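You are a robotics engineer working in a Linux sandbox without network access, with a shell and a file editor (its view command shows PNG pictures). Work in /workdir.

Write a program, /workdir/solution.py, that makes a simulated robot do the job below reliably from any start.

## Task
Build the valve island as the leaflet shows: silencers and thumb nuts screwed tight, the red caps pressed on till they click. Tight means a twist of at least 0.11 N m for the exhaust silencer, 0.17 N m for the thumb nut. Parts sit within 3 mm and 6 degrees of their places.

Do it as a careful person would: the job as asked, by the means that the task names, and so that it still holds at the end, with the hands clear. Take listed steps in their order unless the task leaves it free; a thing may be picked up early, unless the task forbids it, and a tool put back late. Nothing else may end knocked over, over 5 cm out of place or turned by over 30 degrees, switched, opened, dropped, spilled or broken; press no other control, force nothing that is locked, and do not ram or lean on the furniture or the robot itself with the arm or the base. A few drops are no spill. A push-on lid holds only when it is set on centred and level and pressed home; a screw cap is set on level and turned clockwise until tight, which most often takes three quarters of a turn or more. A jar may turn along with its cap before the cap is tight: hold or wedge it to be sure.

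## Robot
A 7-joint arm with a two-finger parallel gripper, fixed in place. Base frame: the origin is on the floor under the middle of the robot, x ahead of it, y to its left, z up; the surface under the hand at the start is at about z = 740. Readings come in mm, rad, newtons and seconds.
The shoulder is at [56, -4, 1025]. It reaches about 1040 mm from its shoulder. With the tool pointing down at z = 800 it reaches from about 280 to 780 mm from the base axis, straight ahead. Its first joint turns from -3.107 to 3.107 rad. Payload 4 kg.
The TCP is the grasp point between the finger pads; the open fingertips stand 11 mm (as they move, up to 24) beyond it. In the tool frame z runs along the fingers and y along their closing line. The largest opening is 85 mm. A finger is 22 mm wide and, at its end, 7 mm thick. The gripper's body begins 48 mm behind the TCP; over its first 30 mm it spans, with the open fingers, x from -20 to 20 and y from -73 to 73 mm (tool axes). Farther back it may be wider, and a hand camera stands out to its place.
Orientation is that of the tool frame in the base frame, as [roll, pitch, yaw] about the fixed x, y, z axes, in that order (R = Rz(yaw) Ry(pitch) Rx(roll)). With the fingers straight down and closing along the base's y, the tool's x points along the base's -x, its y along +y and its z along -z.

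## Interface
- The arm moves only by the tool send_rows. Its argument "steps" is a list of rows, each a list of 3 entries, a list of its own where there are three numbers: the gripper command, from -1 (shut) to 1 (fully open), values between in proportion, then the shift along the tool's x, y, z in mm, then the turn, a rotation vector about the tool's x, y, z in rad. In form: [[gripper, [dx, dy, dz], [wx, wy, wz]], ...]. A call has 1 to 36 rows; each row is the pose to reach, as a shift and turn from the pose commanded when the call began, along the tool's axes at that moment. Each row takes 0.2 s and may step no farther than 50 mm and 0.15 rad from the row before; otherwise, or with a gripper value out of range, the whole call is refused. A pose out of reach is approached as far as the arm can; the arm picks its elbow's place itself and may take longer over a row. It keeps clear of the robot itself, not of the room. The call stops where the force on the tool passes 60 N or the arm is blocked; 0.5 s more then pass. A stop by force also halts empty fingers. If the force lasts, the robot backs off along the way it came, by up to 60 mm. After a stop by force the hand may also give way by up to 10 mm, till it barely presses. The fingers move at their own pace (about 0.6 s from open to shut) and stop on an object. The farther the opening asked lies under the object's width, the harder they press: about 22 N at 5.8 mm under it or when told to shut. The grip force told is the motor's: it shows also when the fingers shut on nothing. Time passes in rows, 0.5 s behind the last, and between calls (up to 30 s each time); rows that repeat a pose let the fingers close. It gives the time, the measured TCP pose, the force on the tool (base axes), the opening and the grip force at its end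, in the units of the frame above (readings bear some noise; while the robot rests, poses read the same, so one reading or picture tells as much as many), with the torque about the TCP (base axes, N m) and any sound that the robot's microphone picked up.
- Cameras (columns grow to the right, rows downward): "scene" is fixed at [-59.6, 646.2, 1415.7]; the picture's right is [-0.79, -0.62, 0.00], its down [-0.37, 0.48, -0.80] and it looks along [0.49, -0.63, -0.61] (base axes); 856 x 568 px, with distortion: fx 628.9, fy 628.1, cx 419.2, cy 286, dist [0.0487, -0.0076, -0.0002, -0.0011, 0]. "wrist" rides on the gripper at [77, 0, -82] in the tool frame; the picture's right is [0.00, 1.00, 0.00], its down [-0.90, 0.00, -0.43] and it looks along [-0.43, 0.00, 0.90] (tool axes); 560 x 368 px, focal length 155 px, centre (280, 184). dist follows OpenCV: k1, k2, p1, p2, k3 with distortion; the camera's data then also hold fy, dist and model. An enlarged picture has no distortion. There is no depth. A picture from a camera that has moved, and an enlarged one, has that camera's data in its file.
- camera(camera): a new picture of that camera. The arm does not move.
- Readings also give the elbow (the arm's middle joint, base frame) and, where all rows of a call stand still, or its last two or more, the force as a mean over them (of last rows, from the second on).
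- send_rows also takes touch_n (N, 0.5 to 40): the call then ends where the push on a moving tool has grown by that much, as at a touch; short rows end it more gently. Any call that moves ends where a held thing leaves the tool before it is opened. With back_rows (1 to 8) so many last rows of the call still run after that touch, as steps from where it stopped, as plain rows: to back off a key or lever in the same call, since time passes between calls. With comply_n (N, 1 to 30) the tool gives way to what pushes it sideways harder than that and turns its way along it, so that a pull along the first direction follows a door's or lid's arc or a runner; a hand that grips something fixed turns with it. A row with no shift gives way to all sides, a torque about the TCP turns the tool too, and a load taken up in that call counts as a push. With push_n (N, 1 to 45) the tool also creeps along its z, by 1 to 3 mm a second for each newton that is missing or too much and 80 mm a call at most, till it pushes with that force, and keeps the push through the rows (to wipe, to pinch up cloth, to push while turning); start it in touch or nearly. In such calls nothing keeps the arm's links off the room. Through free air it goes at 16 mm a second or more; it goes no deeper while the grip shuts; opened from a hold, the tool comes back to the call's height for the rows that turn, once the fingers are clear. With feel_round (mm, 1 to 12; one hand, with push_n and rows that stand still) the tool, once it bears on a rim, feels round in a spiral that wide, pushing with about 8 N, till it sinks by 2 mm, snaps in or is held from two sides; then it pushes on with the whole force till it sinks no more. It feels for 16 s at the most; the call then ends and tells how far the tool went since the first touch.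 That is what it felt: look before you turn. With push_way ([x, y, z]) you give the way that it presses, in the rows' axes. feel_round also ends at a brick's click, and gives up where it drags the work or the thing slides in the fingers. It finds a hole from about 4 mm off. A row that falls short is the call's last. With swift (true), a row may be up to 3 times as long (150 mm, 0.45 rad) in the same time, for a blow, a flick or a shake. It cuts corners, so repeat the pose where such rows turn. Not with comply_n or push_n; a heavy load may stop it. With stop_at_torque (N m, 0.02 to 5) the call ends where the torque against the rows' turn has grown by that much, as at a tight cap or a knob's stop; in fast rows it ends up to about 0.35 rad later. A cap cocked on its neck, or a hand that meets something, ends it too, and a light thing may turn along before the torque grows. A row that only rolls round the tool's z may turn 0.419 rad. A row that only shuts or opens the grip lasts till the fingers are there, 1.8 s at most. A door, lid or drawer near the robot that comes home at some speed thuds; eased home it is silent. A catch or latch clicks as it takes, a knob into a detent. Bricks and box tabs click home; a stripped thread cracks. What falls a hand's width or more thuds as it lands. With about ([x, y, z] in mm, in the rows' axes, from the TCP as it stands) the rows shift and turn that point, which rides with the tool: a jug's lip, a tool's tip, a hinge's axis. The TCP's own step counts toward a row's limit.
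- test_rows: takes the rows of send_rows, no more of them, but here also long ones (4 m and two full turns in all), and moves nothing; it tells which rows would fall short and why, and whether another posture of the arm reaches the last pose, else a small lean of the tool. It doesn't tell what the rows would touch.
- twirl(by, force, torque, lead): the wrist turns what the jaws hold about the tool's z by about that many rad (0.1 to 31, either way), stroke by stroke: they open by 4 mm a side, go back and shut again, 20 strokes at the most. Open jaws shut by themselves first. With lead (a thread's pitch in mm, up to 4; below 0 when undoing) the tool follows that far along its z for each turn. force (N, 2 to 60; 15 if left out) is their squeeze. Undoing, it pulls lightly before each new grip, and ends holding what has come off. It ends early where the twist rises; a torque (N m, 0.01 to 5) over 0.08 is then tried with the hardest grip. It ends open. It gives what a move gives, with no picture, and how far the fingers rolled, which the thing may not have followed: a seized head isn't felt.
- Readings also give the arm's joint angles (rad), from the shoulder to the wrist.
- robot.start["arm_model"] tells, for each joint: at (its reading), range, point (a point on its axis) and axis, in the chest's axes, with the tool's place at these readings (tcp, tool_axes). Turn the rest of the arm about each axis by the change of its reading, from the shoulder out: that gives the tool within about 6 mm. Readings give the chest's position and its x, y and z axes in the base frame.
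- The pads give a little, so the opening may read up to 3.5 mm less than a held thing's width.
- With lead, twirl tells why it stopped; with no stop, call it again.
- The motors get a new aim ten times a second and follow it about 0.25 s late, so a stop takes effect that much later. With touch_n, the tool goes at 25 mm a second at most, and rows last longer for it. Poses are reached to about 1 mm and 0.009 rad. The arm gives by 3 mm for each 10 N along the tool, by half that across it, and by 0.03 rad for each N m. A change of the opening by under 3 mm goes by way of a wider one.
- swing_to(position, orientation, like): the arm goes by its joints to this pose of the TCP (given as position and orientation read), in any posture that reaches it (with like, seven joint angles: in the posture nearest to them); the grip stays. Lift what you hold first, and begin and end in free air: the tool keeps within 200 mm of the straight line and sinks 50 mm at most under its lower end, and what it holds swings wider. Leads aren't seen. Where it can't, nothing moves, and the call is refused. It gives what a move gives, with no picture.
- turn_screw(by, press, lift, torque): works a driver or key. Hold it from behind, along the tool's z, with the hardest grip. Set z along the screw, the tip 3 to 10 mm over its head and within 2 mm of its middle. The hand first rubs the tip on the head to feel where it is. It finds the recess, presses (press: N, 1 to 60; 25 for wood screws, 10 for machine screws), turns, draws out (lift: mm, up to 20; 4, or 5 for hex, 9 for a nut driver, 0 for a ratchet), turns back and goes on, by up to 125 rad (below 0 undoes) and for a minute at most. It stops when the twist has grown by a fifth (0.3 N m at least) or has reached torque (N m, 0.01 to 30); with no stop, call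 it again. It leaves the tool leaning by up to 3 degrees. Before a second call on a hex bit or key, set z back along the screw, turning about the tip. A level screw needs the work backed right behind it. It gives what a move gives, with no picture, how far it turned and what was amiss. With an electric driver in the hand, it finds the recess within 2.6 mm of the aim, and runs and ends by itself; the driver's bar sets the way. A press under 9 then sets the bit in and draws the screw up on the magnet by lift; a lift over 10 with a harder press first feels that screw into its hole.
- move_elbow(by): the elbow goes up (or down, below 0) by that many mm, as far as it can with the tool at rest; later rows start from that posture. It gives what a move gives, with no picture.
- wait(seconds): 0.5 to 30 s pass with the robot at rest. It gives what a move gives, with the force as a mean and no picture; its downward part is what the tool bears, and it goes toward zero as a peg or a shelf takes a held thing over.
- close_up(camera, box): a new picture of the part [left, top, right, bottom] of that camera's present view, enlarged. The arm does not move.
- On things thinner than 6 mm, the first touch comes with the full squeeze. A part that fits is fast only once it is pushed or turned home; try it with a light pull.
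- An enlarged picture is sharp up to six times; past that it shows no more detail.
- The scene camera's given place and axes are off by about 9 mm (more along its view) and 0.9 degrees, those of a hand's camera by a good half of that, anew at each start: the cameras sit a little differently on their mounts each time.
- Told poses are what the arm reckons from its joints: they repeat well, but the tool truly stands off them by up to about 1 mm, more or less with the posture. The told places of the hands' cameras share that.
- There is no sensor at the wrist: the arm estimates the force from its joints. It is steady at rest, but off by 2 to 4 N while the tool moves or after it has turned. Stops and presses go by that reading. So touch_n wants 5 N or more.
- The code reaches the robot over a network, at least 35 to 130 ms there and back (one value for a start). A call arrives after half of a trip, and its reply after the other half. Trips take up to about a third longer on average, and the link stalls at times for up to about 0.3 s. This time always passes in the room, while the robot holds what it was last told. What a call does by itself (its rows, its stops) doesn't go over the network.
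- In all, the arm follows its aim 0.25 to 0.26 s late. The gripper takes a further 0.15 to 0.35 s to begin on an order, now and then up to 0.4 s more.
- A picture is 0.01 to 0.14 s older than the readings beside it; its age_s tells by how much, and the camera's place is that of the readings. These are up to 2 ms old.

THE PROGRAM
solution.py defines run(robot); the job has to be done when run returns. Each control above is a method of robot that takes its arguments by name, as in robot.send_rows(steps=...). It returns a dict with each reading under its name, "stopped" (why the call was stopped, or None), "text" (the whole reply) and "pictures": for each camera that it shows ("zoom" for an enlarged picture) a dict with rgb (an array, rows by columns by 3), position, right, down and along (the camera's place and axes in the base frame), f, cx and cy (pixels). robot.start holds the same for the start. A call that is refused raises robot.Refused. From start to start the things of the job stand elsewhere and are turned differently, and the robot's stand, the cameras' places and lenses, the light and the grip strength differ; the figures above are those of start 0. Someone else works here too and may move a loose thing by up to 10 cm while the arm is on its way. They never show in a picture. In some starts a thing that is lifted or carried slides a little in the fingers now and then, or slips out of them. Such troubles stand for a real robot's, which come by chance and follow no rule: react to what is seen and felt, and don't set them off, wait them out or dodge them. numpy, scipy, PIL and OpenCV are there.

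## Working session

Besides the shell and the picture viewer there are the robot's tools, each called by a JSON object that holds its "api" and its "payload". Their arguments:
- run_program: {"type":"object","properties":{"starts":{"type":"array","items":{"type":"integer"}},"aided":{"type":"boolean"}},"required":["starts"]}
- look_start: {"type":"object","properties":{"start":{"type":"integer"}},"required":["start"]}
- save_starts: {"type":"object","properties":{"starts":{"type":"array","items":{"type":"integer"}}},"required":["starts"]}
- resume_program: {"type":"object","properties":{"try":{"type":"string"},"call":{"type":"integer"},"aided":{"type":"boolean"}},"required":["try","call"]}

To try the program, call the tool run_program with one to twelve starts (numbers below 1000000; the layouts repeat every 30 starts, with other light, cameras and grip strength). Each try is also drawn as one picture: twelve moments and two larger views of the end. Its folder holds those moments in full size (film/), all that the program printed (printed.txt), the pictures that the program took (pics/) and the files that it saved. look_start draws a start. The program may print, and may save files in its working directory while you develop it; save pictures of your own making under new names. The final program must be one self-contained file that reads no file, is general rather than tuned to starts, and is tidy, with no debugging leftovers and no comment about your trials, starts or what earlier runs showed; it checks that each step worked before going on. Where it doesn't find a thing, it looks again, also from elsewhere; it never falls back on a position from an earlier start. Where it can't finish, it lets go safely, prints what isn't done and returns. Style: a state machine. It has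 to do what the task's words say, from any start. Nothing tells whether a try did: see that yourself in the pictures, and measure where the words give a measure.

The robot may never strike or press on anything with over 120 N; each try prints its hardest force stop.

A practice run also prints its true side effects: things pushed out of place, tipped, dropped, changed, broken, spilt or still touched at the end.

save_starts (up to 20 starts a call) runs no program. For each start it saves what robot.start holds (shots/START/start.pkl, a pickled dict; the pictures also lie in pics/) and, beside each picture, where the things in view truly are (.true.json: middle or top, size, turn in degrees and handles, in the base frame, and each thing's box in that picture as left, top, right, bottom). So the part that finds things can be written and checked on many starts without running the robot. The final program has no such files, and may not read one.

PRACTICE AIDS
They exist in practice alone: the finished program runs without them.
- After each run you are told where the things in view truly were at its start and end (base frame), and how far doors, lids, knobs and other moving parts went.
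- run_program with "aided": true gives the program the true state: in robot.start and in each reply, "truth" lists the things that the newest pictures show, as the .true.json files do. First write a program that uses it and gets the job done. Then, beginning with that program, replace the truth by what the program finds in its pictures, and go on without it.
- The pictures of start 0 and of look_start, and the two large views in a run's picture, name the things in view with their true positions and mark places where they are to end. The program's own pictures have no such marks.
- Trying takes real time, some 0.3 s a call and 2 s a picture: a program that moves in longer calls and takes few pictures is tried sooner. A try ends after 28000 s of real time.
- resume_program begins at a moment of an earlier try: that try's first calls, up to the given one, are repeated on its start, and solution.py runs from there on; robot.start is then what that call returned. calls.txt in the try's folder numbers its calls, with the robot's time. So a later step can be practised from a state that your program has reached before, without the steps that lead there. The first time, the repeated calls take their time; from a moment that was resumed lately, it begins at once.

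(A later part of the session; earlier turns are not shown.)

```bash
cd /workdir; ls; wc src/*.py; cat src/a_base.py src/b_shapes.py
```

```text
exp_base.py
mont.py
pics
runs
shots
solution.py
src
start0
tmp
  102   328  2583 src/a_base.py
  222  1400 10800 src/b_shapes.py
  259  1508 12970 src/c_view.py
  163   892  7897 src/d_arm.py
  154   952  7461 src/e_find.py
  128   724  6392 src/f_bench.py
  234  1488 11913 src/g_plan.py
 1262  7292 60016 total
"""Builds the valve island that the leaflet shows.

The hand camera is calibrated on the manifold, the bench is surveyed, and a state machine
takes each part through: find, pick, (set down nearer or upright), fit, check.
Lengths are in mm and angles in rad; poses are 4 x 4 matrices in the base frame.
"""
from copy import copy
from functools import cached_property, lru_cache
from itertools import product

import cv2
import numpy as np
from numpy.lib.stride_tricks import sliding_window_view
from scipy.optimize import least_squares
from scipy.spatial import ConvexHull
from scipy.spatial.transform import Rotation


class Trouble(Exception):
    """A step did not go as planned; the state machine decides what follows."""


# ---------------------------------------------------------------- geometry

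X, Y, Z = np.eye(3)


def pose(position=(0, 0, 0), rotation=None):
    matrix = np.eye(4)
    matrix[:3, 3] = position
    if rotation is not None:
        matrix[:3, :3] = rotation
    return matrix


def rot(vector):
    return Rotation.from_rotvec(vector).as_matrix()


def rotvec(matrix):
    return Rotation.from_matrix(matrix[:3, :3]).as_rotvec()


def turn(vector):
    return pose(rotation=rot(vector))


def shift(x=0.0, y=0.0, z=0.0):
    return pose((x, y, z))


def inverse(matrix):
    return pose(-matrix[:3, :3].T @ matrix[:3, 3], matrix[:3, :3].T)


def apply(matrix, points):
    return np.asarray(points, float) @ matrix[:3, :3].T + matrix[:3, 3]


def norm(vector):
    return np.linalg.norm(vector, axis=-1)


def unit(vector):
    return vector / np.maximum(norm(vector)[..., None], 1e-12)


def wrap(angle):
    return (angle + np.pi) % (2 * np.pi) - np.pi


def heading(vector):
    return np.arctan2(vector[1], vector[0])


def ramp(value, low, high):
    """0 at low, 1 at high, in proportion between them."""
    return np.clip((value - low) / (high - low), 0, 1)


DOWN = turn(np.pi * X)


def pointing_down(position, yaw, lean=(0, 0, 0)):
    """A tool pose with the fingers down, then leant by a level rotation vector."""
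    return pose(position) @ turn(lean) @ turn(yaw * Z) @ DOWN


def bend(first, second):
    """The shortest rotation vector that takes one unit vector to another."""
    axis = np.cross(first, second)
    if norm(axis) < 1e-6:
        return np.pi * (first @ second < 0) * unit(np.cross(first, (0.0, 1.0, 0.0)))
    return unit(axis) * np.arctan2(norm(axis), first @ second)


def yaw_and_lean(tool):
    """The inverse of pointing_down."""
    lean = bend(-Z, tool[:3, 2])
    return heading(rot(-lean) @ tool[:3, 0]), lean


# ---------------------------------------------------------------- shapes


class Solid:
    """A convex piece of a shape. A plain piece does not have the shape's colour."""

    def __init__(self, corners, plain=False):
        self.corners, self.plain = np.array(corners, float), plain
        self.hull = ConvexHull(self.corners)
        self.planes = np.unique(self.hull.equations.round(5), axis=0)

    def edges(self):
        """Each edge with the normals of the faces on its two sides."""
        for face, neighbours in enumerate(self.hull.neighbors):
            for k, other in enumerate(neighbours):
                sides = self.hull.equations[[face, other], :3]
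                if other > face and sides[0] @ sides[1] < 0.9999:
                    yield *self.corners[np.delete(self.hull.simplices[face], k)], sides


def box(xs, ys, zs, plain=False):
    return Solid(list(product(xs, ys, zs)), plain)


def lathe(*profile, at=(0, 0), plain=False, sides=24):
    """A round piece from its (radius, height) profile."""
    angles = np.arange(sides) * 2 * np.pi / sides
    circle = np.c_[np.cos(angles), np.sin(angles)] * np.pi / sides / np.sin(np.pi / sides)
    return Solid([(*(at + r * c), z) for r, z in profile for c in circle], plain)


def spot(radius, z, at=(0, 0), plain=True):
    """A round mark or the mouth of a hole on a level face."""
    return lathe((radius, z - 0.08), (radius, z + 0.08), at=at, plain=plain, sides=16)


class Shape:
    """A rigid body made of convex solids, with points along their edges."""

    def __init__(self, *solids, spacing=2.0):
        self.solids = solids
        self.planes = np.vstack([solid.planes for solid in solids])
        self.firsts = np.cumsum([0] + [len(solid.planes) for solid in solids[:-1]])
        self.plain = np.array([solid.plain for solid in solids])
        self.corners = np.vstack([solid.corners for solid in solids])
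        self.middle = (self.corners.min(0) + self.corners.max(0)) / 2
        self.half = self.corners.max(0) - self.middle
        self.radius = norm(self.corners - self.middle).max()
        points, steps, sides = [], [], []
        for start, end, normals in (edge for solid in solids for edge in solid.edges()):
            count = int(np.ceil(norm(end - start) / spacing))
            points += [start + (end - start) * (k + 0.5) / count for k in range(count)]
            steps += [(end - start) / count] * count
            sides += [normals] * count
        self.points, self.steps, self.sides = map(np.array, (points, steps, sides))
        self.sharp = np.sum(self.sides[:, 0] * self.sides[:, 1], axis=1) < 0.85

    def heights(self, place):
        """The lowest and the highest z of the shape at a pose."""
        z = self.corners @ place[2, :3] + place[2, 3]
        return z.min(), z.max()

    def distance(self, points):
        """How far points lie outside the shape at least; below 0 inside."""
        heights = points @ self.planes[:, :3].T + self.planes[:, 3]
        return np.maximum.reduceat(heights, self.firsts, axis=1).min(axis=1)

    def cast(self, eye, points, grow=-0.02):
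        """The first solid on each ray from the eye, and its range (1 at the point itself)."""
        rate = (points - eye) @ self.planes[:, :3].T + 1e-9
        reach = (grow - self.planes[:, :3] @ eye - self.planes[:, 3]) / rate
        enter = np.maximum.reduceat(np.where(rate < 0, reach, 0), self.firsts, axis=1)
        leave = np.minimum.reduceat(np.where(rate > 0, reach, np.inf), self.firsts, axis=1)
        enter[enter >= leave] = np.inf
        return enter.argmin(axis=1), enter.min(axis=1)

    def outline(self, eye):
        """The edge points in sight of an eye, and which of them lie on a silhouette."""
        facing = np.einsum("nsk,nk->ns", self.sides, eye - self.points) > 0
        rim = facing[:, 0] != facing[:, 1]
        index = np.flatnonzero(rim | (facing[:, 0] & self.sharp))
        index = index[self.cast(eye, self.points[index])[1] >= 1]
        return index, rim[index]

    def rests(self):
        """The poses in which the shape lies still on a level surface."""
        volumes = [solid.hull.volume for solid in self.solids]
        weight = np.average([s.corners.mean(0) for s in self.solids], axis=0, weights=volumes)
        hull = Shape(Solid(self.corners), spacing=1e3)
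        for *normal, offset in hull.planes:
            normal = unit(np.array(normal))
            foot = weight - normal * (normal @ weight + offset - 0.01)
            if hull.distance(foot[None])[0] < 0.011:
                rest = turn(bend(normal, -Z))
                yield shift(*-apply(rest, self.middle)[:2], -offset) @ rest


class Kind:
    """A sort of thing: its shape (standing on its foot), its colour and how it can lie."""

    def __init__(self, name, colour, shape, round_=False, twins=(), loose=True):
        self.name, self.colour, self.shape = name, colour, shape
        self.round, self.loose = round_, loose
        self.twins = [np.eye(4)] + [pose(shape.middle) @ turn(np.pi * axis) @ pose(-shape.middle)
                                    for axis in twins]
        self.rests = [np.eye(4)]
        for rest in shape.rests() if loose else ():
            if not any(self.lie_alike(rest @ twin, known)
                       for twin in self.twins for known in self.rests):
                self.rests.append(rest)

    def lie_alike(self, first, second):
        return norm((first[2, :3] - second[2, :3])[2 * self.round:]) < 0.15

    def yaws(self, rest):
        """The turns about the vertical in which a rest looks different."""
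        if self.round and abs(rest[2, 2]) > 0.99:
            return [0.0]
        half = any(norm((rest @ twin)[2, :3] - rest[2, :3]) < 0.1 for twin in self.twins[1:])
        count = int(np.clip(self.shape.radius * 0.7, 12, 48))
        return np.arange(0, np.pi if half else 2 * np.pi, np.pi / (count // 2))


class Thing:
    """A kind of thing at a pose, with the mark that it earned when it was seen there."""

    def __init__(self, kind, place, mark=1.0):
        self.kind, self.shape, self.mark = kind, kind.shape, mark
        self.place = max((place @ twin for twin in kind.twins), key=lambda p: round(p[2, 2], 3))

    @property
    def upright(self):
        return self.place[2, 2] > 0.95

    @property
    def middle(self):
        return apply(self.place, self.shape.middle)



STEM = np.array([0.0, 13.0, 62.0])
POCKETS = [-70.0, -35.0, 0.0, 35.0, 70.0]
PORTS = [(-140.0, 8.0), (140.0, 8.0)]
STUDS = [(-101.0, -14.0), (101.0, -14.0)]
STUD_TOP = 44.0
MANIFOLD_HEIGHT = 31.0
TRAY_FLOOR = 4.0
BAR_REST = 16.0

BODY = box((-10, 10), (-26, 26), (0, 28))
VALVE = Shape(BODY, lathe((4.5, 28), (4.5, 60.8), (3.4, 62), at=STEM[:2], plain=True, sides=16))
GREEN = Kind("green valve", "green", VALVE)
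ORANGE = Kind("orange valve", "orange", VALVE)
BLOCK = Kind("blanking block", "bright", Shape(BODY), twins=(X, Y, Z))
SILENCER = Kind("silencer", "bronze", round_=True, shape=Shape(
    lathe((3.8, 0), (4.5, 1), (4.5, 8.4), sides=16), lathe((11.1, 8.4), (11.1, 19.7)),
    lathe((8.9, 19.7), (7.1, 39.8), (5, 42))))
NUT = Kind("thumb nut", "dark", round_=True, shape=Shape(
    lathe((6.6, 0), (6.6, 8.4)), lathe((12.6, 8.4), (12.6, 17.8)), spot(3.8, 17.8, plain=False),
    spot(3.8, 0, plain=False)))
COIL = Kind("coil", "dark", round_=True, twins=(X,), shape=Shape(
    lathe((11.5, 0), (11.5, 8.6)), lathe((11.5, 8.6), (11.5, 15.9), plain=True),
    lathe((11.5, 15.9), (11.5, 24.6)), spot(5, 24.6, plain=False), spot(5, 0, plain=False)))
CAP = Kind("red cap", "red", round_=True, shape=Shape(
    lathe((8.5, 0), (8.5, 11.5), (7, 13)), spot(4.8, 0, plain=False)))
BAR = Kind("clamp bar", "blue", twins=(X, Y, Z), shape=Shape(
    box((-112, 112), (-8, 8), (0, 8)),
    *[spot(3.6, z, (x, 0)) for x, _ in STUDS for z in (0, 8)], spacing=4))
PARTS = [SILENCER, GREEN, ORANGE, BLOCK, BAR, NUT, COIL, CAP]

RINGS = Shape(*[spot(4.4, 0, (x, y)) for x in POCKETS for y in (-14, 0, 14)], spacing=3)
MANIFOLD = Kind("manifold", None, loose=False, shape=Shape(
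    box((-157, 157), (-32.5, 32.5), (-MANIFOLD_HEIGHT, 0)),
    box((-83.5, 83.5), (-29.7, 29.7), (0, 6)), box((-175, -157), (-10, 10), (-26, -5)),
    *[lathe((3, 0), (3, STUD_TOP), at=at, sides=8) for at in STUDS], spacing=6))
TRAY = Kind("tray", "blue", loose=False, twins=(Z,), shape=Shape(
    box((-120, 120), (-150, 150), (0, TRAY_FLOOR)),
    *[box((115 * s, 120 * s), (-150, 150), (0, 10)) for s in (-1, 1)],
    *[box((-120, 120), (145 * s, 150 * s), (0, 10)) for s in (-1, 1)], spacing=10))
BIN = Kind("bin", "yellow", loose=False, shape=Shape(Solid(
    [(x, y, z) for x in (-75, 75) for y, z in ((0, 0), (0, 60), (55, 125), (230, 125), (230, 0))]),
    spacing=10))
LEAFLET = Kind("leaflet", "bright", loose=False, shape=Shape(Solid(
    [(x, y, z) for x in (-214, 214) for y, z in ((0, 0), (4, 0), (162, 259), (166, 259))]),
    spacing=10))
HOLDER = Kind("holder", "dark", loose=False, twins=(Z,), shape=Shape(
    box((-47, 47), (-17.5, 17.5), (0, 12)), spacing=4))
REST = Kind("bar rest", "dark", loose=False, twins=(Z,), shape=Shape(
    box((-65, 65), (-22.5, 22.5), (0, 4)),
    *[box((50 * s, 60 * s), (-21, 21), (4, BAR_REST)) for s in (-1, 1)], spacing=4))
STRAYS = {colour: Kind("unknown thing", colour, loose=False, shape=Shape(
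    lathe((radius, 0), (radius, height), sides=8), spacing=8))
    for colour, radius, height in (("red", 10, 20), ("bronze", 14, 42), ("green", 24, 45),
                                   ("orange", 24, 45), ("blue", 30, 70))}


def fingertip(gap):
    """How far the fingertips stand beyond the TCP at an opening."""
    return np.sqrt(57.15 ** 2 - (gap / 2 - 5.3) ** 2) - 32.85


@lru_cache(maxsize=None)
def hand_shape(gap, whole=True):
    """The gripper in the tool frame; the whole of it has the camera and the wrist too."""
    tip, inner = fingertip(gap), gap / 2
    solids = [box((-20, 20), (-42, 42), (-100, -48))]
    if whole:
        solids += [box((-38, 38), (-38, 38), (-330, -100)), box((-54, -31), (-16, 16), (-121, -82)),
                   box((64, 97), (-22, 22), (-114, -84)), box((32, 77), (-45, 45), (-168, -135))]
    for side in (-1, 1):
        def piece(half_width, *section):
            return Solid([(x, side * y, z) for x in (-half_width, half_width) for y, z in section])
        solids += [
            piece(11, (inner, tip), (inner + 7.5, tip), (inner, tip - 37.5),
                  (inner + 7.5, tip - 37.5)),
            piece(7, (inner + 7.5, tip - 6.5), (inner + 12, tip - 6.5), (inner + 14.5, tip - 37),
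                  (inner + 7.5, tip - 37)),
            piece(19, (inner, tip - 38), (inner + 29, tip - 35), (inner + 32.5, tip - 48),
                  (min(inner + 58, 75), -50), (30, -85), (8, -58))]
    return Shape(*solids, spacing=7)
```

```bash
cd /workdir; cat src/c_view.py src/d_arm.py
```

```text
# ---------------------------------------------------------------- pictures

CAMERA_MOUNT = pose((76.9, 0, -80.85), rot(-0.4453 * Y) @ rot(np.pi / 2 * Z))
WRIST_PICTURE = np.array([560, 368])
WRIST_FOCAL = 155.1
FULL_GAP = 85.0

# hue, half its range (degrees) and least saturation
HUES = {"red": (357, 15, 0.33), "orange": (20, 8, 0.38), "bronze": (39, 11, 0.33),
        "yellow": (48, 9, 0.45), "green": (135, 32, 0.25), "blue": (212, 14, 0.42)}


def sample(image, pixels):
    """Bilinear values of an image at an array of pixels (n x m x 2)."""
    pixels = np.clip(pixels, -1e4, 1e4).astype(np.float32)
    return cv2.remap(image, pixels[..., 0], pixels[..., 1], cv2.INTER_LINEAR,
                     borderMode=cv2.BORDER_REPLICATE)


def blur(image, sigma):
    return cv2.GaussianBlur(image, (0, 0), sigma)


def grid(xs, ys):
    return np.dstack(np.meshgrid(xs, ys)).astype(float)


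def colour_map(rgb, colour, ground):
    """How far each pixel has a colour, from 0 to 1; ground is the bench's brightness."""
    hue, saturation, value = cv2.split(cv2.cvtColor(rgb, cv2.COLOR_RGB2HSV))
    if colour == "dark":
        return ramp(value / ground, 0.72, 0.55) * ramp(saturation, 0.5, 0.35)
    if colour == "bright":
        return ramp(value / ground, 1.06, 1.18) * ramp(saturation, 0.25, 0.17)
    middle, width, least = HUES[colour]
    return (ramp(abs((hue - middle + 180) % 360 - 180), width + 2, width - 2)
            * ramp(saturation, least - 0.08, least + 0.08))


class View:
    """A picture with the pose of its camera. Screens are things that may hide a part of it."""

    def __init__(self, picture, correction=np.eye(4), tint=np.ones(3), gap=None):
        self.rgb = (np.asarray(picture["rgb"]) / tint).astype(np.float32)
        axes = np.array([picture["right"], picture["down"], picture["along"]], float).T
        self.told = pose(picture["position"], Rotation.from_matrix(axes).as_matrix())
        self.tool = self.told @ inverse(CAMERA_MOUNT)
        self.focal = picture["f"]
        self.centre = np.array([picture["cx"], picture["cy"]]) - 0.5
        self.screens = [] if gap is None else [(hand_shape(round(gap), False), self.tool)]
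        self.pose = self.told @ correction

    @property
    def eye(self):
        return self.pose[:3, 3]

    def behind(self, things):
        """The same view with more things that screen it."""
        view = copy(self)
        view.screens = self.screens + [(thing.shape, thing.place) for thing in things]
        return view

    def project(self, points):
        local = (points - self.eye) @ self.pose[:3, :3]
        return local[..., :2] / np.maximum(local[..., 2:], 1e-3) * self.focal + self.centre

    def rays(self, pixels):
        return (pixels - self.centre) / self.focal @ self.pose[:3, :2].T + self.pose[:3, 2]

    def on_level(self, point, z):
        """Where the ray through a point meets the level plane at height z."""
        return self.eye + (point - self.eye) * (z - self.eye[2]) / (point[2] - self.eye[2])

    def scale(self, point):
        """Pixels per mm at a point."""
        return self.focal / max((point - self.eye) @ self.pose[:3, 2], 1.0)

    def shows(self, points):
        """Which points are inside the picture and not screened."""
        pixels = self.project(points)
        shown = np.all((pixels >= 1) & (pixels <= np.array(self.rgb.shape[1::-1]) - 2), axis=-1)
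        for shape, place in self.screens:
            back = inverse(place)
            shown[shown] = shape.cast(apply(back, self.eye), apply(back, points[shown]),
                                      grow=0.8)[1] > 1
        return shown

    def resample(self, points):
        """The picture at a regular array of points, and which of them it shows."""
        pixels = self.project(points)
        coarse = points[::3, ::3]
        shown = self.shows(coarse.reshape(-1, 3)).reshape(coarse.shape[:2])
        shown = shown.repeat(3, 0).repeat(3, 1)[:points.shape[0], :points.shape[1]]
        steps = norm(np.diff(pixels, axis=1))[shown[:, 1:]]
        smooth = blur(self.rgb, max(0.4 * np.median(steps), 0.3)) if len(steps) else self.rgb
        return sample(smooth, pixels), shown

    def plan(self, cells, z):
        """The picture as it falls on the cells of a level plane."""
        return self.resample(np.dstack([cells, np.full(cells.shape[:2], z)]))

    def facing(self, point, step, half):
        """The view turned to a point, with pixels of step mm there, and which are valid."""
        view, way = copy(self), point - self.eye
        view.pose = pose(self.eye, rot(bend(self.pose[:3, 2], unit(way))) @ self.pose[:3, :3])
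        view.focal, view.centre = norm(way) / step, np.full(2, float(half))
        cells = grid(np.arange(2 * half + 1), np.arange(2 * half + 1))
        view.rgb, valid = self.resample(self.eye + norm(way) * view.rays(cells))
        return view, valid


class Trace:
    """The edges of a shape as a view should show them."""

    def __init__(self, shape, place, view):
        self.shape, self.place, self.view = shape, place, view
        self.eye = apply(inverse(place), view.eye)
        index, self.rim = shape.outline(self.eye)
        self.local, self.steps = shape.points[index], shape.steps[index]
        self.points = apply(place, self.local)
        self.pixels = view.project(self.points)
        along = view.project(self.points + self.steps @ place[:3, :3].T) - self.pixels
        self.normals = unit(along)[:, ::-1] * (1, -1)
        self.weights = norm(along) * np.where(self.rim, 1.0, 0.5)

    def probes(self, depth):
        """Points on both sides of the silhouettes, and whether they have the shape's colour."""
        rim = self.local[self.rim]
        across = depth * unit(np.cross(rim - self.eye, self.steps[self.rim]))
        points = np.vstack([rim + across, rim - across])
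        solid, reach = self.shape.cast(self.eye, points)
        coloured = np.isfinite(reach) & ~self.shape.plain[solid]
        return apply(self.place, points), coloured, np.tile(self.weights[self.rim], 2)

    def match(self, reach):
        """Looks across each edge, up to reach mm, for the edge in the picture."""
        scale = self.view.scale(apply(self.place, self.shape.middle))
        span = max(reach * scale, 1.3)
        step = max(span / 12, 0.35)
        offsets = step * np.arange(-int(span / step) - 3, int(span / step) + 4)
        line = self.pixels[:, None] + offsets[:, None] * self.normals[:, None]
        along = self.normals[:, None, ::-1] * (1, -1) * max(0.4 * scale, 1)
        profile = sum(sample(self.view.rgb, line + k * along) for k in (-1, 0, 1)) / 3
        profile = cv2.GaussianBlur(profile, (5, 1), 1.0)
        slope = norm(profile[:, 3:-1] - profile[:, 1:-3])
        contrast = norm(profile[:, 4:] - profile[:, :-4]) / (norm(profile[:, 2:-2]) + 40)
        peaks = (slope[:, 1:-1] >= slope[:, :-2]) & (slope[:, 1:-1] > slope[:, 2:])
        appeal = (peaks * np.sqrt(contrast[:, 1:-1])
                  * np.exp(-(offsets[3:-3] / span) ** 2))
        rows, best = np.arange(len(line)), appeal.argmax(axis=1) + 1
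        left, top, right = (slope[rows, best + k] for k in (-1, 0, 1))
        self.offsets = offsets[best + 2] + step * (right - left) / (
            2 * np.maximum(2 * top - left - right, 1e-6))
        self.shown = self.view.shows(self.points)
        self.found = (ramp(contrast[rows, best], 0.02, 0.08) * peaks[rows, best - 1]
                      * self.shown)
        self.targets = self.pixels + np.clip(self.offsets, -span, span)[:, None] * self.normals
        self.slack = max(0.25 * span, 0.4)
        return self

    def misses(self, place, view=None):
        """How far the edges of the shape at a pose miss the edges found, in pixels."""
        pixels = (view or self.view).project(apply(place, self.local))
        return np.sum((pixels - self.targets) * self.normals, axis=1)


def nudge(place, frame, change):
    """A pose shifted and turned by six numbers in the axes of a frame."""
    return frame @ pose(change[:3], rot(change[3:])) @ inverse(frame) @ place


def refine(shape, place, views, give, axes=np.eye(3), reaches=(2.5, 1.5, 0.8, 0.6)):
    """Fits a shape to the edges in the views. Give: how far it may shift and turn (axes)."""
    frame, give = pose(apply(place, shape.middle), axes), np.array(give, float)
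    free = np.flatnonzero(give)
    change = np.zeros(6)
    for reach in reaches:
        traces = [Trace(shape, nudge(place, frame, change), view).match(reach) for view in views]
        trust = np.concatenate([t.found * np.minimum(t.weights / 6, 1) for t in traces])
        slack = np.concatenate([np.full(len(t.local), t.slack) for t in traces])

        def misses(change):
            moved = nudge(place, frame, change)
            return np.concatenate([trace.misses(moved) for trace in traces]) / slack

        miss = misses(change)
        slopes = np.array([misses(change + 1e-3 * give * row) - miss
                           for row in np.eye(6)[free]]).T * 1e3
        step = np.zeros(len(free))
        for _ in range(4):
            weighed = slopes.T * trust / (1 + (miss + slopes @ step) ** 2)
            step = -np.linalg.solve(weighed @ slopes + np.eye(len(free)),
                                    weighed @ miss + change[free] / give[free])
        change[free] += step * give[free]
    return nudge(place, frame, change)


def judge(kind, place, view):
    """A mark from 0 to 1 for a thing being at a pose, and the share of it that is in sight."""
    coarse = max(kind.shape.radius / 120, 1)
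    trace = Trace(kind.shape, place, view).match(0.9 * coarse)
    weights = trace.weights * trace.shown
    if weights.sum() < 0.15 * trace.weights.sum():
        return 0.0, 0.0
    scale = view.scale(apply(place, kind.shape.middle))
    near = ramp(abs(trace.offsets) / max(0.7 * coarse * scale, 1), 1.2, 0.6)
    mark = np.average(trace.found * near, weights=weights)
    if kind.colour:
        points, coloured, share = trace.probes(1.8 * coarse)
        share = share * view.shows(points) + 1e-9
        rgb = sample(view.rgb, view.project(points)[None])
        colour = colour_map(rgb, kind.colour, np.median(rgb[0, ~coloured].max(axis=1)) + 1)[0]
        mark = (mark + np.average(colour[coloured], weights=share[coloured])
                - np.average(colour[~coloured], weights=share[~coloured])) / 2
    return mark, weights.sum() / trace.weights.sum()


class Patch:
    """The edges and colours about a point of a view, for trying many poses on them."""

    def __init__(self, view, point, radius, slide):
        self.step = max(radius / 32, 1.0)
        self.slide = int(slide / self.step)
        self.half = int(1.25 * radius / self.step) + self.slide + 4
        self.view, self.valid = view.facing(point, self.step, self.half)
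        logs = np.log(blur(self.view.rgb, 0.5) + 15)
        gx, gy = np.gradient(logs, axis=1), np.gradient(logs, axis=0)
        total = np.sqrt(np.sum(gx ** 2 + gy ** 2, axis=2)) + 1e-6
        ridge = ramp(total, 0.03, 0.13) * (total / cv2.dilate(total, np.ones((3, 3)))) ** 2
        self.edges = [blur(ridge * (norm(gx * np.cos(a) + gy * np.sin(a)) / total) ** 6, 0.8)
                      for a in np.arange(8) * np.pi / 8]

    def search(self, kind, places):
        """Slides each pose over the patch. Gives (mark, pose), the best first."""
        ground = np.median(self.view.rgb.max(axis=2)[self.valid]) + 1
        colour = colour_map(self.view.rgb, kind.colour, ground) if kind.colour else 0 * self.valid
        layers = (np.array([*self.edges, colour]) * self.valid).astype(np.float32)
        size = 2 * self.slide + 1
        windows = sliding_window_view(layers, (size, size), axis=(1, 2))
        results = []
        for place in places:
            trace = Trace(kind.shape, place, self.view)
            points, coloured, share = trace.probes(1.8 * self.step)
            share = np.where(coloured, share / share[coloured].sum(),
                             -share / share[~coloured].sum())
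            layer = np.r_[np.round(heading(trace.normals.T) * 8 / np.pi) % 8, np.full(len(share), 8)]
            pixels = np.vstack([trace.pixels, self.view.project(points)]) - self.slide
            columns, rows = np.clip(np.round(pixels), 0, windows.shape[1] - 1).astype(int).T
            weights = np.r_[1.5 * trace.weights / trace.weights.sum(), 0.7 * share]
            marks = np.tensordot(weights.astype(np.float32),
                                 windows[layer.astype(int), rows, columns], 1)
            best = np.array(np.unravel_index(marks.argmax(), marks.shape))[::-1] - self.slide
            middle = apply(place, kind.shape.middle)
            ray = self.view.rays(self.view.project(middle) + best)
            moved = self.view.on_level(self.view.eye + ray, middle[2])
            results.append((marks.max(), pose(moved - middle) @ place))
        return sorted(results, key=lambda result: -result[0])


# ---------------------------------------------------------------- the arm

POSE_SCATTER = np.array([0.35, 0.003])  # of the tool about its command: mm, rad


class Arm:
    """Moves the tool through poses of the base frame and keeps track of the commanded pose."""

    def __init__(self, robot):
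        self.robot = robot
        model, chest = robot.start["arm_model"], np.array(robot.start["chest position"])
        joints = chest + model["point"]
        self.shoulder = np.array([*joints[0, :2], joints[1, 2]])
        self.upper, self.fore = norm(joints[3] - joints[1]), norm(joints[5] - joints[3])
        self.hand = norm(joints[5] - chest - model["tcp"])
        self.limits = np.array(model["range"])
        self.correction, self.tint = np.eye(4), np.ones(3)
        self.bias, self.pictures = np.zeros(3), 0
        self.opening = FULL_GAP
        self.aim, self.doubt = np.eye(4), np.ones(2)
        self.take(robot.start)
        self.seen(robot.start["pictures"]["wrist"])

    # readings

    def take(self, reply, expected=None):
        """Notes a reply; True if the tool is where it was expected.

        Readings scatter about the commanded pose, which is therefore filtered from them."""
        self.reply = reply
        self.gap, self.joints = reply["finger_gap"], np.array(reply["joint angles"])
        self.stopped, self.heard = reply.get("stopped") or "", str(reply.get("heard") or "")
        self.force = np.array(reply.get("mean force") or reply["contact_force"])
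        self.tool = pose(np.array(reply["position"]) + self.bias,
                         Rotation.from_euler("xyz", reply["orientation"]).as_matrix())
        if expected is None:
            self.aim, self.doubt = self.tool.copy(), 9 * POSE_SCATTER ** 2
            return False
        off, twist = self.tool[:3, 3] - expected[:3, 3], rotvec(self.tool @ inverse(expected))
        self.doubt += (self.doubt[1] * norm(expected[:3, 3] - self.aim[:3, 3]) ** 2 + 0.002, 1e-7)
        agrees = np.array([norm(off) < 3 + 2 * np.sqrt(self.doubt[0]), norm(twist) < 0.02])
        gain = np.where(agrees, self.doubt / (self.doubt + POSE_SCATTER ** 2), 1)
        self.aim = pose(expected[:3, 3] + gain[0] * off, rot(gain[1] * twist) @ expected[:3, :3])
        self.doubt = gain * POSE_SCATTER ** 2
        if self.stopped:
            self.aim[:3, 3], self.doubt[0] = self.tool[:3, 3], 4.0
        return agrees.all() and not self.stopped

    def seen(self, picture):
        """Makes a view of a hand picture, and keeps the readings in step with its pose."""
        view = View(picture, self.correction, self.tint, self.gap)
        self.pictures += 1
        change = (view.tool[:3, 3] - self.reply["position"] - self.bias) / min(self.pictures, 12)
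        self.bias = self.bias + change
        self.aim[:3, 3] += change
        self.tool = view.tool
        return view

    def look(self, point=None, zoom=1.0):
        """A hand picture, enlarged about a point."""
        if point is None:
            return self.seen(self.robot.camera(camera="wrist")["pictures"]["wrist"])
        local = apply(inverse(self.tool @ CAMERA_MOUNT @ self.correction), point)
        half = WRIST_PICTURE / 2 / zoom
        middle = local[:2] / max(local[2], 1.0) * WRIST_FOCAL + WRIST_PICTURE / 2
        middle = np.clip(middle, half, WRIST_PICTURE - half)
        frame = [int(round(v)) for v in (*(middle - half), *(middle + half))]
        return self.seen(self.robot.close_up(camera="wrist", box=frame)["pictures"]["zoom"])

    # reach

    def reaches(self, tool):
        """Whether the arm takes a tool pose with its elbow up, away from its limits."""
        wrist = tool[:3, 3] - self.hand * tool[:3, 2] - self.shoulder
        cosine = (wrist @ wrist - self.upper ** 2 - self.fore ** 2) / (2 * self.upper * self.fore)
        elbow = np.arccos(np.clip(cosine, -1, 1))
        pitch = (np.arctan2(norm(wrist[:2]), wrist[2])
                 - np.arctan2(self.fore * np.sin(elbow), self.upper + self.fore * np.cos(elbow)))
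        local = (rot(heading(wrist) * Z) @ rot((pitch + elbow) * Y)).T @ tool[:3, :3]
        roll = np.arctan(local[1, 2] / (local[0, 2] + 1e-9))
        local = rot(-roll * Z) @ local
        flex = np.arctan2(local[0, 2], local[2, 2])
        spin = wrap(np.pi - heading((rot(-flex * Y) @ local)[:, 0]))
        angles = np.array([heading(wrist), pitch, 0, elbow, -roll, flex, spin])
        return bool(np.all(angles > self.limits[:, 0] + 0.1) and elbow > 0.35 and abs(spin) < 2.7
                    and np.all(angles < self.limits[:, 1] - 0.05) and abs(self.spin(tool)) < 2.7)

    def outward(self, point):
        return np.r_[point[:2] - self.shoulder[:2], 0.0]

    def spin(self, tool):
        """The tool's yaw against the outward direction; the last joint follows this closely."""
        return wrap(yaw_and_lean(tool)[0] - heading(self.outward(tool[:3, 3])))

    def arc(self, start, end, count):
        """Poses from start to end round the shoulder, turning the way the last joint allows."""
        def polar(tool):
            way = self.outward(tool[:3, 3])
            lean = rot(-heading(way) * Z) @ yaw_and_lean(tool)[1]
            return np.r_[heading(way), norm(way), tool[2, 3], self.spin(tool), lean]

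        first, last = polar(start), polar(end)
        first[3] = self.joints[6] + wrap(first[3] - self.joints[6])
        poses = []
        for azimuth, radius, z, spin, *lean in np.linspace(first, last, count + 1)[1:]:
            round_ = rot(azimuth * Z)
            x, y, _ = self.shoulder + radius * round_[:, 0]
            poses.append(pointing_down((x, y, z), azimuth + spin, round_ @ lean))
        return poses

    def swing(self, start, end, finer=1):
        """An arc in steps that a row may take, or finer."""
        poses = [start] + self.arc(start, end, 12)
        steps = [inverse(a) @ b for a, b in zip(poses, poses[1:])]
        rows = 12 * max(max(norm(s[:3, 3]) / 45, norm(rotvec(s)) / 0.14) for s in steps)
        return self.arc(start, end, finer * int(np.ceil(rows + 1e-6)))

    @staticmethod
    def line(start, end, step):
        """Poses along a straight line, at most step apart."""
        way, twist = end[:3, 3] - start[:3, 3], rotvec(end @ inverse(start))
        count = int(np.ceil(max(norm(way) / step, norm(twist) / 0.12, 1e-6)))
        return [pose(start[:3, 3] + way * t, rot(twist * t) @ start[:3, :3])
                for t in np.linspace(0, 1, count + 1)[1:]]

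    # motion

    def rows(self, poses):
        local = [inverse(self.aim) @ target for target in poses]
        grip = float(np.clip(2 * self.opening / FULL_GAP - 1, -1, 1))
        return [[grip, p[:3, 3].tolist(), rotvec(p).tolist()] for p in local]

    def follow(self, poses, **options):
        """Goes through the poses; True if nothing stopped the move."""
        while poses:
            too_far = [norm(rotvec(inverse(self.aim) @ p)) > 2.9 for p in poses[:36]]
            count = (too_far + [True]).index(True)
            reply = self.robot.send_rows(steps=self.rows(poses[:count]), **options)
            if not self.take(reply, poses[count - 1]):
                return False
            poses = poses[count:]
        return True

    def straight(self, target, step=20.0, **options):
        return self.follow(self.line(self.aim, target, step), **options)

    def grip(self, opening):
        self.opening = opening
        self.follow([self.aim])

    def push(self, force, rows=6, **options):
        """Presses along the tool with a force."""
        self.take(self.robot.send_rows(steps=self.rows([self.aim] * rows), push_n=force, **options))

    def twirl(self, angle, **options):
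        self.take(self.robot.twirl(by=float(angle), **options))
        self.opening = self.gap

    def raise_elbow(self):
        if abs(self.joints[2]) > 0.35:
            self.take(self.robot.move_elbow(by=200), self.aim)
```

```bash
cd /workdir; cat src/e_find.py src/f_bench.py
```

```text
# ---------------------------------------------------------------- finding things


def pocket_pattern(yaw, step):
    """The manifold's dark pocket frames and rings in plan, and the area that they lie in."""
    cells = grid(*[np.arange(-100, 100.1, 0.5)] * 2) @ rot(yaw * Z)[:2, :2]
    x, y = cells[..., 0], abs(cells[..., 1])
    across = abs((x + 17.5) % 35 - 17.5)
    frames = (across < 14) & (y < 30) & ~((across < 10.5) & (y < 26.5))
    rings = (np.hypot(across, (y + 7) % 14 - 7) < 4.4) & (y < 21)
    every = slice(None, None, int(2 * step))
    pattern = blur(((frames | rings) & (abs(x) < 87.5)).astype(np.float32), 1.4 * step)
    area = ((abs(x) < 92) & (y < 34)).astype(np.float32)[every, every]
    pattern = (pattern[every, every] - pattern[every, every][area > 0].mean()) * area
    return pattern / np.sqrt(np.sum(pattern ** 2)), area


def spot_manifold(view, near, reach, yaws, step):
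    """The best (mark, pose) of the pocket pattern about a point, up to a half turn."""
    span = np.arange(-reach - 100, reach + 100, step)
    cells = grid(span, span) + near[:2]
    rgb, shown = view.plan(cells, near[2] + 2)
    grey = np.log(rgb[..., 1] + 10)
    grey = (blur(grey, 15 / step) - grey) * shown
    found = []
    for yaw in yaws:
        pattern, area = pocket_pattern(yaw, step)
        energy = np.maximum(cv2.matchTemplate(grey ** 2, area, cv2.TM_CCORR), 0)
        marks = cv2.matchTemplate(grey, pattern, cv2.TM_CCORR) / np.sqrt(energy + 12 / step ** 2)
        _, mark, _, (column, row) = cv2.minMaxLoc(marks)
        found.append((mark, shift(*cells[row, column] + 100, near[2]) @ turn(yaw * Z)))
    return max(found, key=lambda result: result[0])


def trace_rings(view, guess):
    """The manifold's rings as found in a close view, or None if not all of them are there."""
    yaws = heading(guess[:, 0]) + np.radians(np.arange(-6, 6.1, 1.5))
    for rise in (0, -8, 8):
        _, found = spot_manifold(view, guess[:3, 3] + rise * Z, 60, yaws, 1.0)
        for slip in (0, -35, 35, -70, 70):
            place = refine(RINGS, found @ shift(slip), [view], (3, 3, 8, 0.02, 0.02, 0.02),
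                           reaches=(4, 3, 2, 1, 0.6))
            trace = Trace(RINGS, place, view).match(0.6)
            if np.mean(trace.found * (abs(trace.offsets) < 0.8)) > 0.9:
                return trace
    return None


def calibrate(traces):
    """The hand camera's true pose on its mount, the manifold's pose, and the worst misfit.

    The arm's own pose is a little off in each view, so each view may give a little."""
    def small(numbers):
        return pose(numbers[:3], rot(numbers[3:6] / 400))

    def manifold(numbers):
        return shift(*numbers[6:9]) @ first @ turn(numbers[9] / 400 * Z)

    def misses(numbers):
        rows = [numbers[:6] / 5, numbers[10:] / 0.4]
        for trace, error in zip(traces, numbers[10:].reshape(-1, 6)):
            view = copy(trace.view)
            view.pose = view.told @ small(numbers) @ small(error)
            rows.append(trace.found * trace.misses(manifold(numbers), view) / 0.4)
        return np.concatenate(rows)

    first = pose(traces[0].place[:3, 3], rot(heading(traces[0].place[:, 0]) * Z))
    numbers = least_squares(misses, np.zeros(10 + 6 * len(traces))).x
    return small(numbers), manifold(numbers), abs(numbers[10:]).max()


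def facing_front(place, views):
    """The manifold's pose or its half turn, whichever has the ports and studs where seen."""
    marks = Kind("ports and studs", None, loose=False, shape=Shape(
        *[spot(6, 0, at) for at in PORTS], *MANIFOLD.shape.solids[-2:]))
    return max((place, place @ turn(np.pi * Z)),
               key=lambda guess: sum(np.prod(judge(marks, guess, view)) for view in views))


BLOB_SIZES = {"red": 5, "bronze": 7, "dark": 7, "green": 11, "orange": 11, "bright": 11, "blue": 9}


def blobs(view, middle, reach, sizes, step=2.0):
    """The (colour, point) of each blob of about its colour's size on a level plane."""
    span = np.arange(-reach, reach, step)
    cells = grid(span, span) + middle[:2]
    rgb, shown = view.plan(cells, middle[2])
    if not shown.any():
        return []
    value = np.where(shown, rgb.max(axis=2), np.median(rgb.max(axis=2)[shown]))
    ground = cv2.medianBlur(np.clip(value, 1, 255).astype(np.uint8), 45)
    found = []
    for colour, size in sizes.items():
        layer = (colour_map(rgb, colour, ground) * shown).astype(np.float32)
        layer = cv2.morphologyEx(layer, cv2.MORPH_OPEN, np.ones((4, 4)))
        response = blur(layer, size / step) - blur(layer, 3 * size / step)
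        peaks = (response > 0.16) & (response == cv2.dilate(response, np.ones((11, 11))))
        found += [(response[row, column] + (colour == "blue"), colour,
                   np.r_[cells[row, column], middle[2]]) for row, column in np.argwhere(peaks)]
    return [blob[1:] for blob in sorted(found, key=lambda blob: -blob[0])]


def marked(kind, place, views):
    """The mark over several views; it is less for a thing that none of them shows well."""
    marks, shares = np.array([judge(kind, place, view) for view in views]).T
    enough = 0.6 if kind.loose else 0.3
    return marks @ shares / max(shares.sum(), 1e-6) * min(shares.max() / enough, 1)


def settle(kind, place, views, reaches=(2.5, 1.5, 0.8)):
    """Fits a thing that lies on a level surface."""
    size = max(kind.shape.radius / 60, 1)
    spin = 0 if kind.round and abs(place[2, 2]) > 0.99 else 0.2
    place = refine(kind.shape, place, views, (3 * size, 3 * size, 0, 0, 0, spin),
                   reaches=size * np.array(reaches))
    return Thing(kind, place, marked(kind, place, views))


def identify(views, point, kinds, floors):
    """The thing that best explains a blob of the first view, or None."""
    found = []
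    for kind in kinds:
        patch = Patch(views[0], point, kind.shape.radius, max(0.8 * kind.shape.radius, 14))
        tops = []
        for rest, floor in product(kind.rests, floors):
            height = apply(rest, kind.shape.middle)[2]
            if height < 60:
                x, y, _ = views[0].on_level(point, floor + height)
                tops += patch.search(kind, [shift(x, y, floor) @ turn(yaw * Z) @ rest
                                            for yaw in kind.yaws(rest)])[:2]
        tops.sort(key=lambda top: -top[0])
        found += [settle(kind, place, views) for mark, place in tops[:6]
                  if mark > max(0.75 * tops[0][0], 0.45)]
    return max(found, key=lambda thing: thing.mark + 0.05 * thing.upright, default=None)


def find_large(kind, views, points, yaws, floor):
    """A large thing near one of the points, or None. Its picture changes as it is shifted."""
    found = []
    for view, point in product(views, points):
        place = shift(*point[:2], floor) @ turn(np.median(yaws) * Z)
        for slide in (130, 50):
            middle = apply(place, kind.shape.middle)
            if not view.shows(apply(place, kind.shape.points)).mean() > 0.3:
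                break
            turned = [pose((*middle[:2], floor), rot(yaw * Z)) @ shift(*-kind.shape.middle[:2])
                      for yaw in yaws]
            _, place = Patch(view, middle, kind.shape.radius, slide).search(kind, turned)[0]
        else:
            found.append(settle(kind, place, views, (4, 2.5, 1.5, 0.8, 0.5)))
    best = max(found, key=lambda thing: thing.mark, default=None)
    return best if best and best.mark > 0.4 else None


# ---------------------------------------------------------------- the bench

GOOD_MARK = 0.6
WORK_AREA = np.array([(-620, -240), (590, 440)])  # searched, about the manifold


class Bench:
    """What is known to be on the bench."""

    def __init__(self, manifold):
        self.manifold = Thing(MANIFOLD, manifold)
        self.level = manifold[2, 3] - MANIFOLD_HEIGHT
        self.scenery, self.fitted, self.loose = [], [], []

    def things(self, but=None):
        return [thing for thing in (self.manifold, *self.scenery, *self.fitted, *self.loose)
                if thing is not but]

    def parts(self, kind):
        return [thing for thing in self.loose if thing.kind is kind]

    def at(self, x, y, z=0.0):
        """A point given along and across the manifold, and above the bench."""
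        return apply(self.manifold.place, (x, y, z - MANIFOLD_HEIGHT))

    def covers(self, point):
        local = apply(inverse(self.manifold.place), point)[:2]
        return np.all(local > WORK_AREA[0]) and np.all(local < WORK_AREA[1])

    def floor(self, point):
        """The height of the bench or of the tray's floor under a point."""
        return self.level + TRAY_FLOOR * any(
            thing.kind is TRAY and np.all(abs(apply(inverse(thing.place), point)[:2]) < (117, 147))
            for thing in self.scenery)

    def screened(self, views, point, but=None):
        """The views that show a point, each behind the things that may hide it."""
        near = [thing for thing in self.things(but) if thing.kind is not TRAY
                and thing.kind not in STRAYS.values()
                and norm(thing.middle - point) < thing.shape.radius + 150]
        return [view.behind(near) for view in views if view.shows(point[None])[0]]

    def find_scenery(self, views):
        """Finds the tray, the bin and the leaflet; True if all are known."""
        yaws = heading(self.manifold.place[:, 0]) + np.radians(np.arange(-24, 25, 4))
        for kind in (TRAY, BIN, LEAFLET):
            if not any(thing.kind is kind for thing in self.scenery):
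                if kind is LEAFLET:
                    points = [self.at(x, y) for x in (-180, 0, 180) for y in (200, 300)]
                else:
                    points = [point for view in views for _, point in blobs(
                        view, self.at(0, 100, 10), 800, {kind.colour: 50}, step=12.0)[:2]
                        if self.covers(point)]
                thing = find_large(kind, views, points, yaws, self.level)
                self.scenery += [thing] if thing else []
        return len(self.scenery) == 3

    def update(self, views, middle, reach):
        """Checks the loose things about a point against the views, and adds new ones."""
        for thing in list(self.loose):
            if norm(thing.middle[:2] - middle[:2]) < reach:
                self.check(thing, views)
        for view in views:
            plane = np.r_[middle[:2], self.level + TRAY_FLOOR + 1]
            for colour, point in blobs(view.behind(self.things()), plane, reach, BLOB_SIZES):
                if self.covers(point) and view.behind(self.loose).shows(point[None])[0]:
                    self.explain(colour, point, [view] + [v for v in views if v is not view])

    def check(self, thing, views):
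        """Follows a thing that the views show well, or forgets it if it has gone."""
        views = self.screened(views, thing.middle, but=thing)
        if not any(view.shows(apply(thing.place, thing.shape.corners)).mean() > 0.8
                   for view in views) and thing.kind is not REST:
            return
        if thing.kind in STRAYS.values():
            self.loose.remove(thing)
        elif views and thing.kind is not REST:
            seen = settle(thing.kind, thing.place, views)
            thing.place, thing.mark = seen.place, seen.mark
            if seen.mark < GOOD_MARK:
                self.loose.remove(thing)

    def explain(self, colour, point, views):
        """Adds the thing that a blob is, if it is one."""
        floors = [self.floor(point)]
        if colour == "blue":
            if floors[0] > self.level:
                return
            floors.append(self.level + BAR_REST)
        kinds = [kind for kind in (*PARTS, HOLDER) if kind.colour == colour]
        views = self.screened(views, point)
        thing = identify(views, point, kinds, floors) if views else None
        if thing and thing.mark > GOOD_MARK:
            self.add(thing)
        elif colour in STRAYS and views:
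            x, y, _ = views[0].on_level(point, floors[0] + 12)
            self.add(Thing(STRAYS[colour], shift(x, y, floors[0]), 0.0))

    def add(self, thing):
        """Notes a thing, unless a better marked one takes up the same room."""
        clashes = [other for other in self.loose if REST not in (other.kind, thing.kind)
                   and gap_between(thing.shape, thing.place, other.shape, other.place) < -2]
        if all(other.mark < thing.mark for other in clashes):
            self.loose = [other for other in self.loose if other not in clashes] + [thing]
            if thing.kind is BAR and thing.place[2, 3] > self.level + BAR_REST - 3:
                self.loose = [other for other in self.loose if other.kind is not REST]
                self.loose.append(Thing(REST, shift(z=-BAR_REST) @ thing.place))

    def clearances(self, shape, place, but=None):
        """How far a shape at a pose stays from each thing that is near it."""
        middle = apply(place, shape.middle)
        low = shape.heights(place)[0]
        return np.array([gap_between(shape, place, thing.shape, thing.place)
                         for thing in self.things(but)
                         if norm(thing.middle - middle) < thing.shape.radius + shape.radius + 30
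                         and thing.shape.heights(thing.place)[1] > low - 30] + [30.0])


def gap_between(first, first_place, second, second_place):
    """The gap between two shapes, up to 30 mm; below 0 if they overlap."""
    gap, relative = 30.0, inverse(first_place) @ second_place
    for shape, other, change in ((first, second, relative), (second, first, inverse(relative))):
        points = apply(change, other.points)
        points = points[np.all(abs(points - shape.middle) < shape.half + gap, axis=1)]
        gap = min(gap, shape.distance(points).min()) if len(points) else gap
    return gap
```

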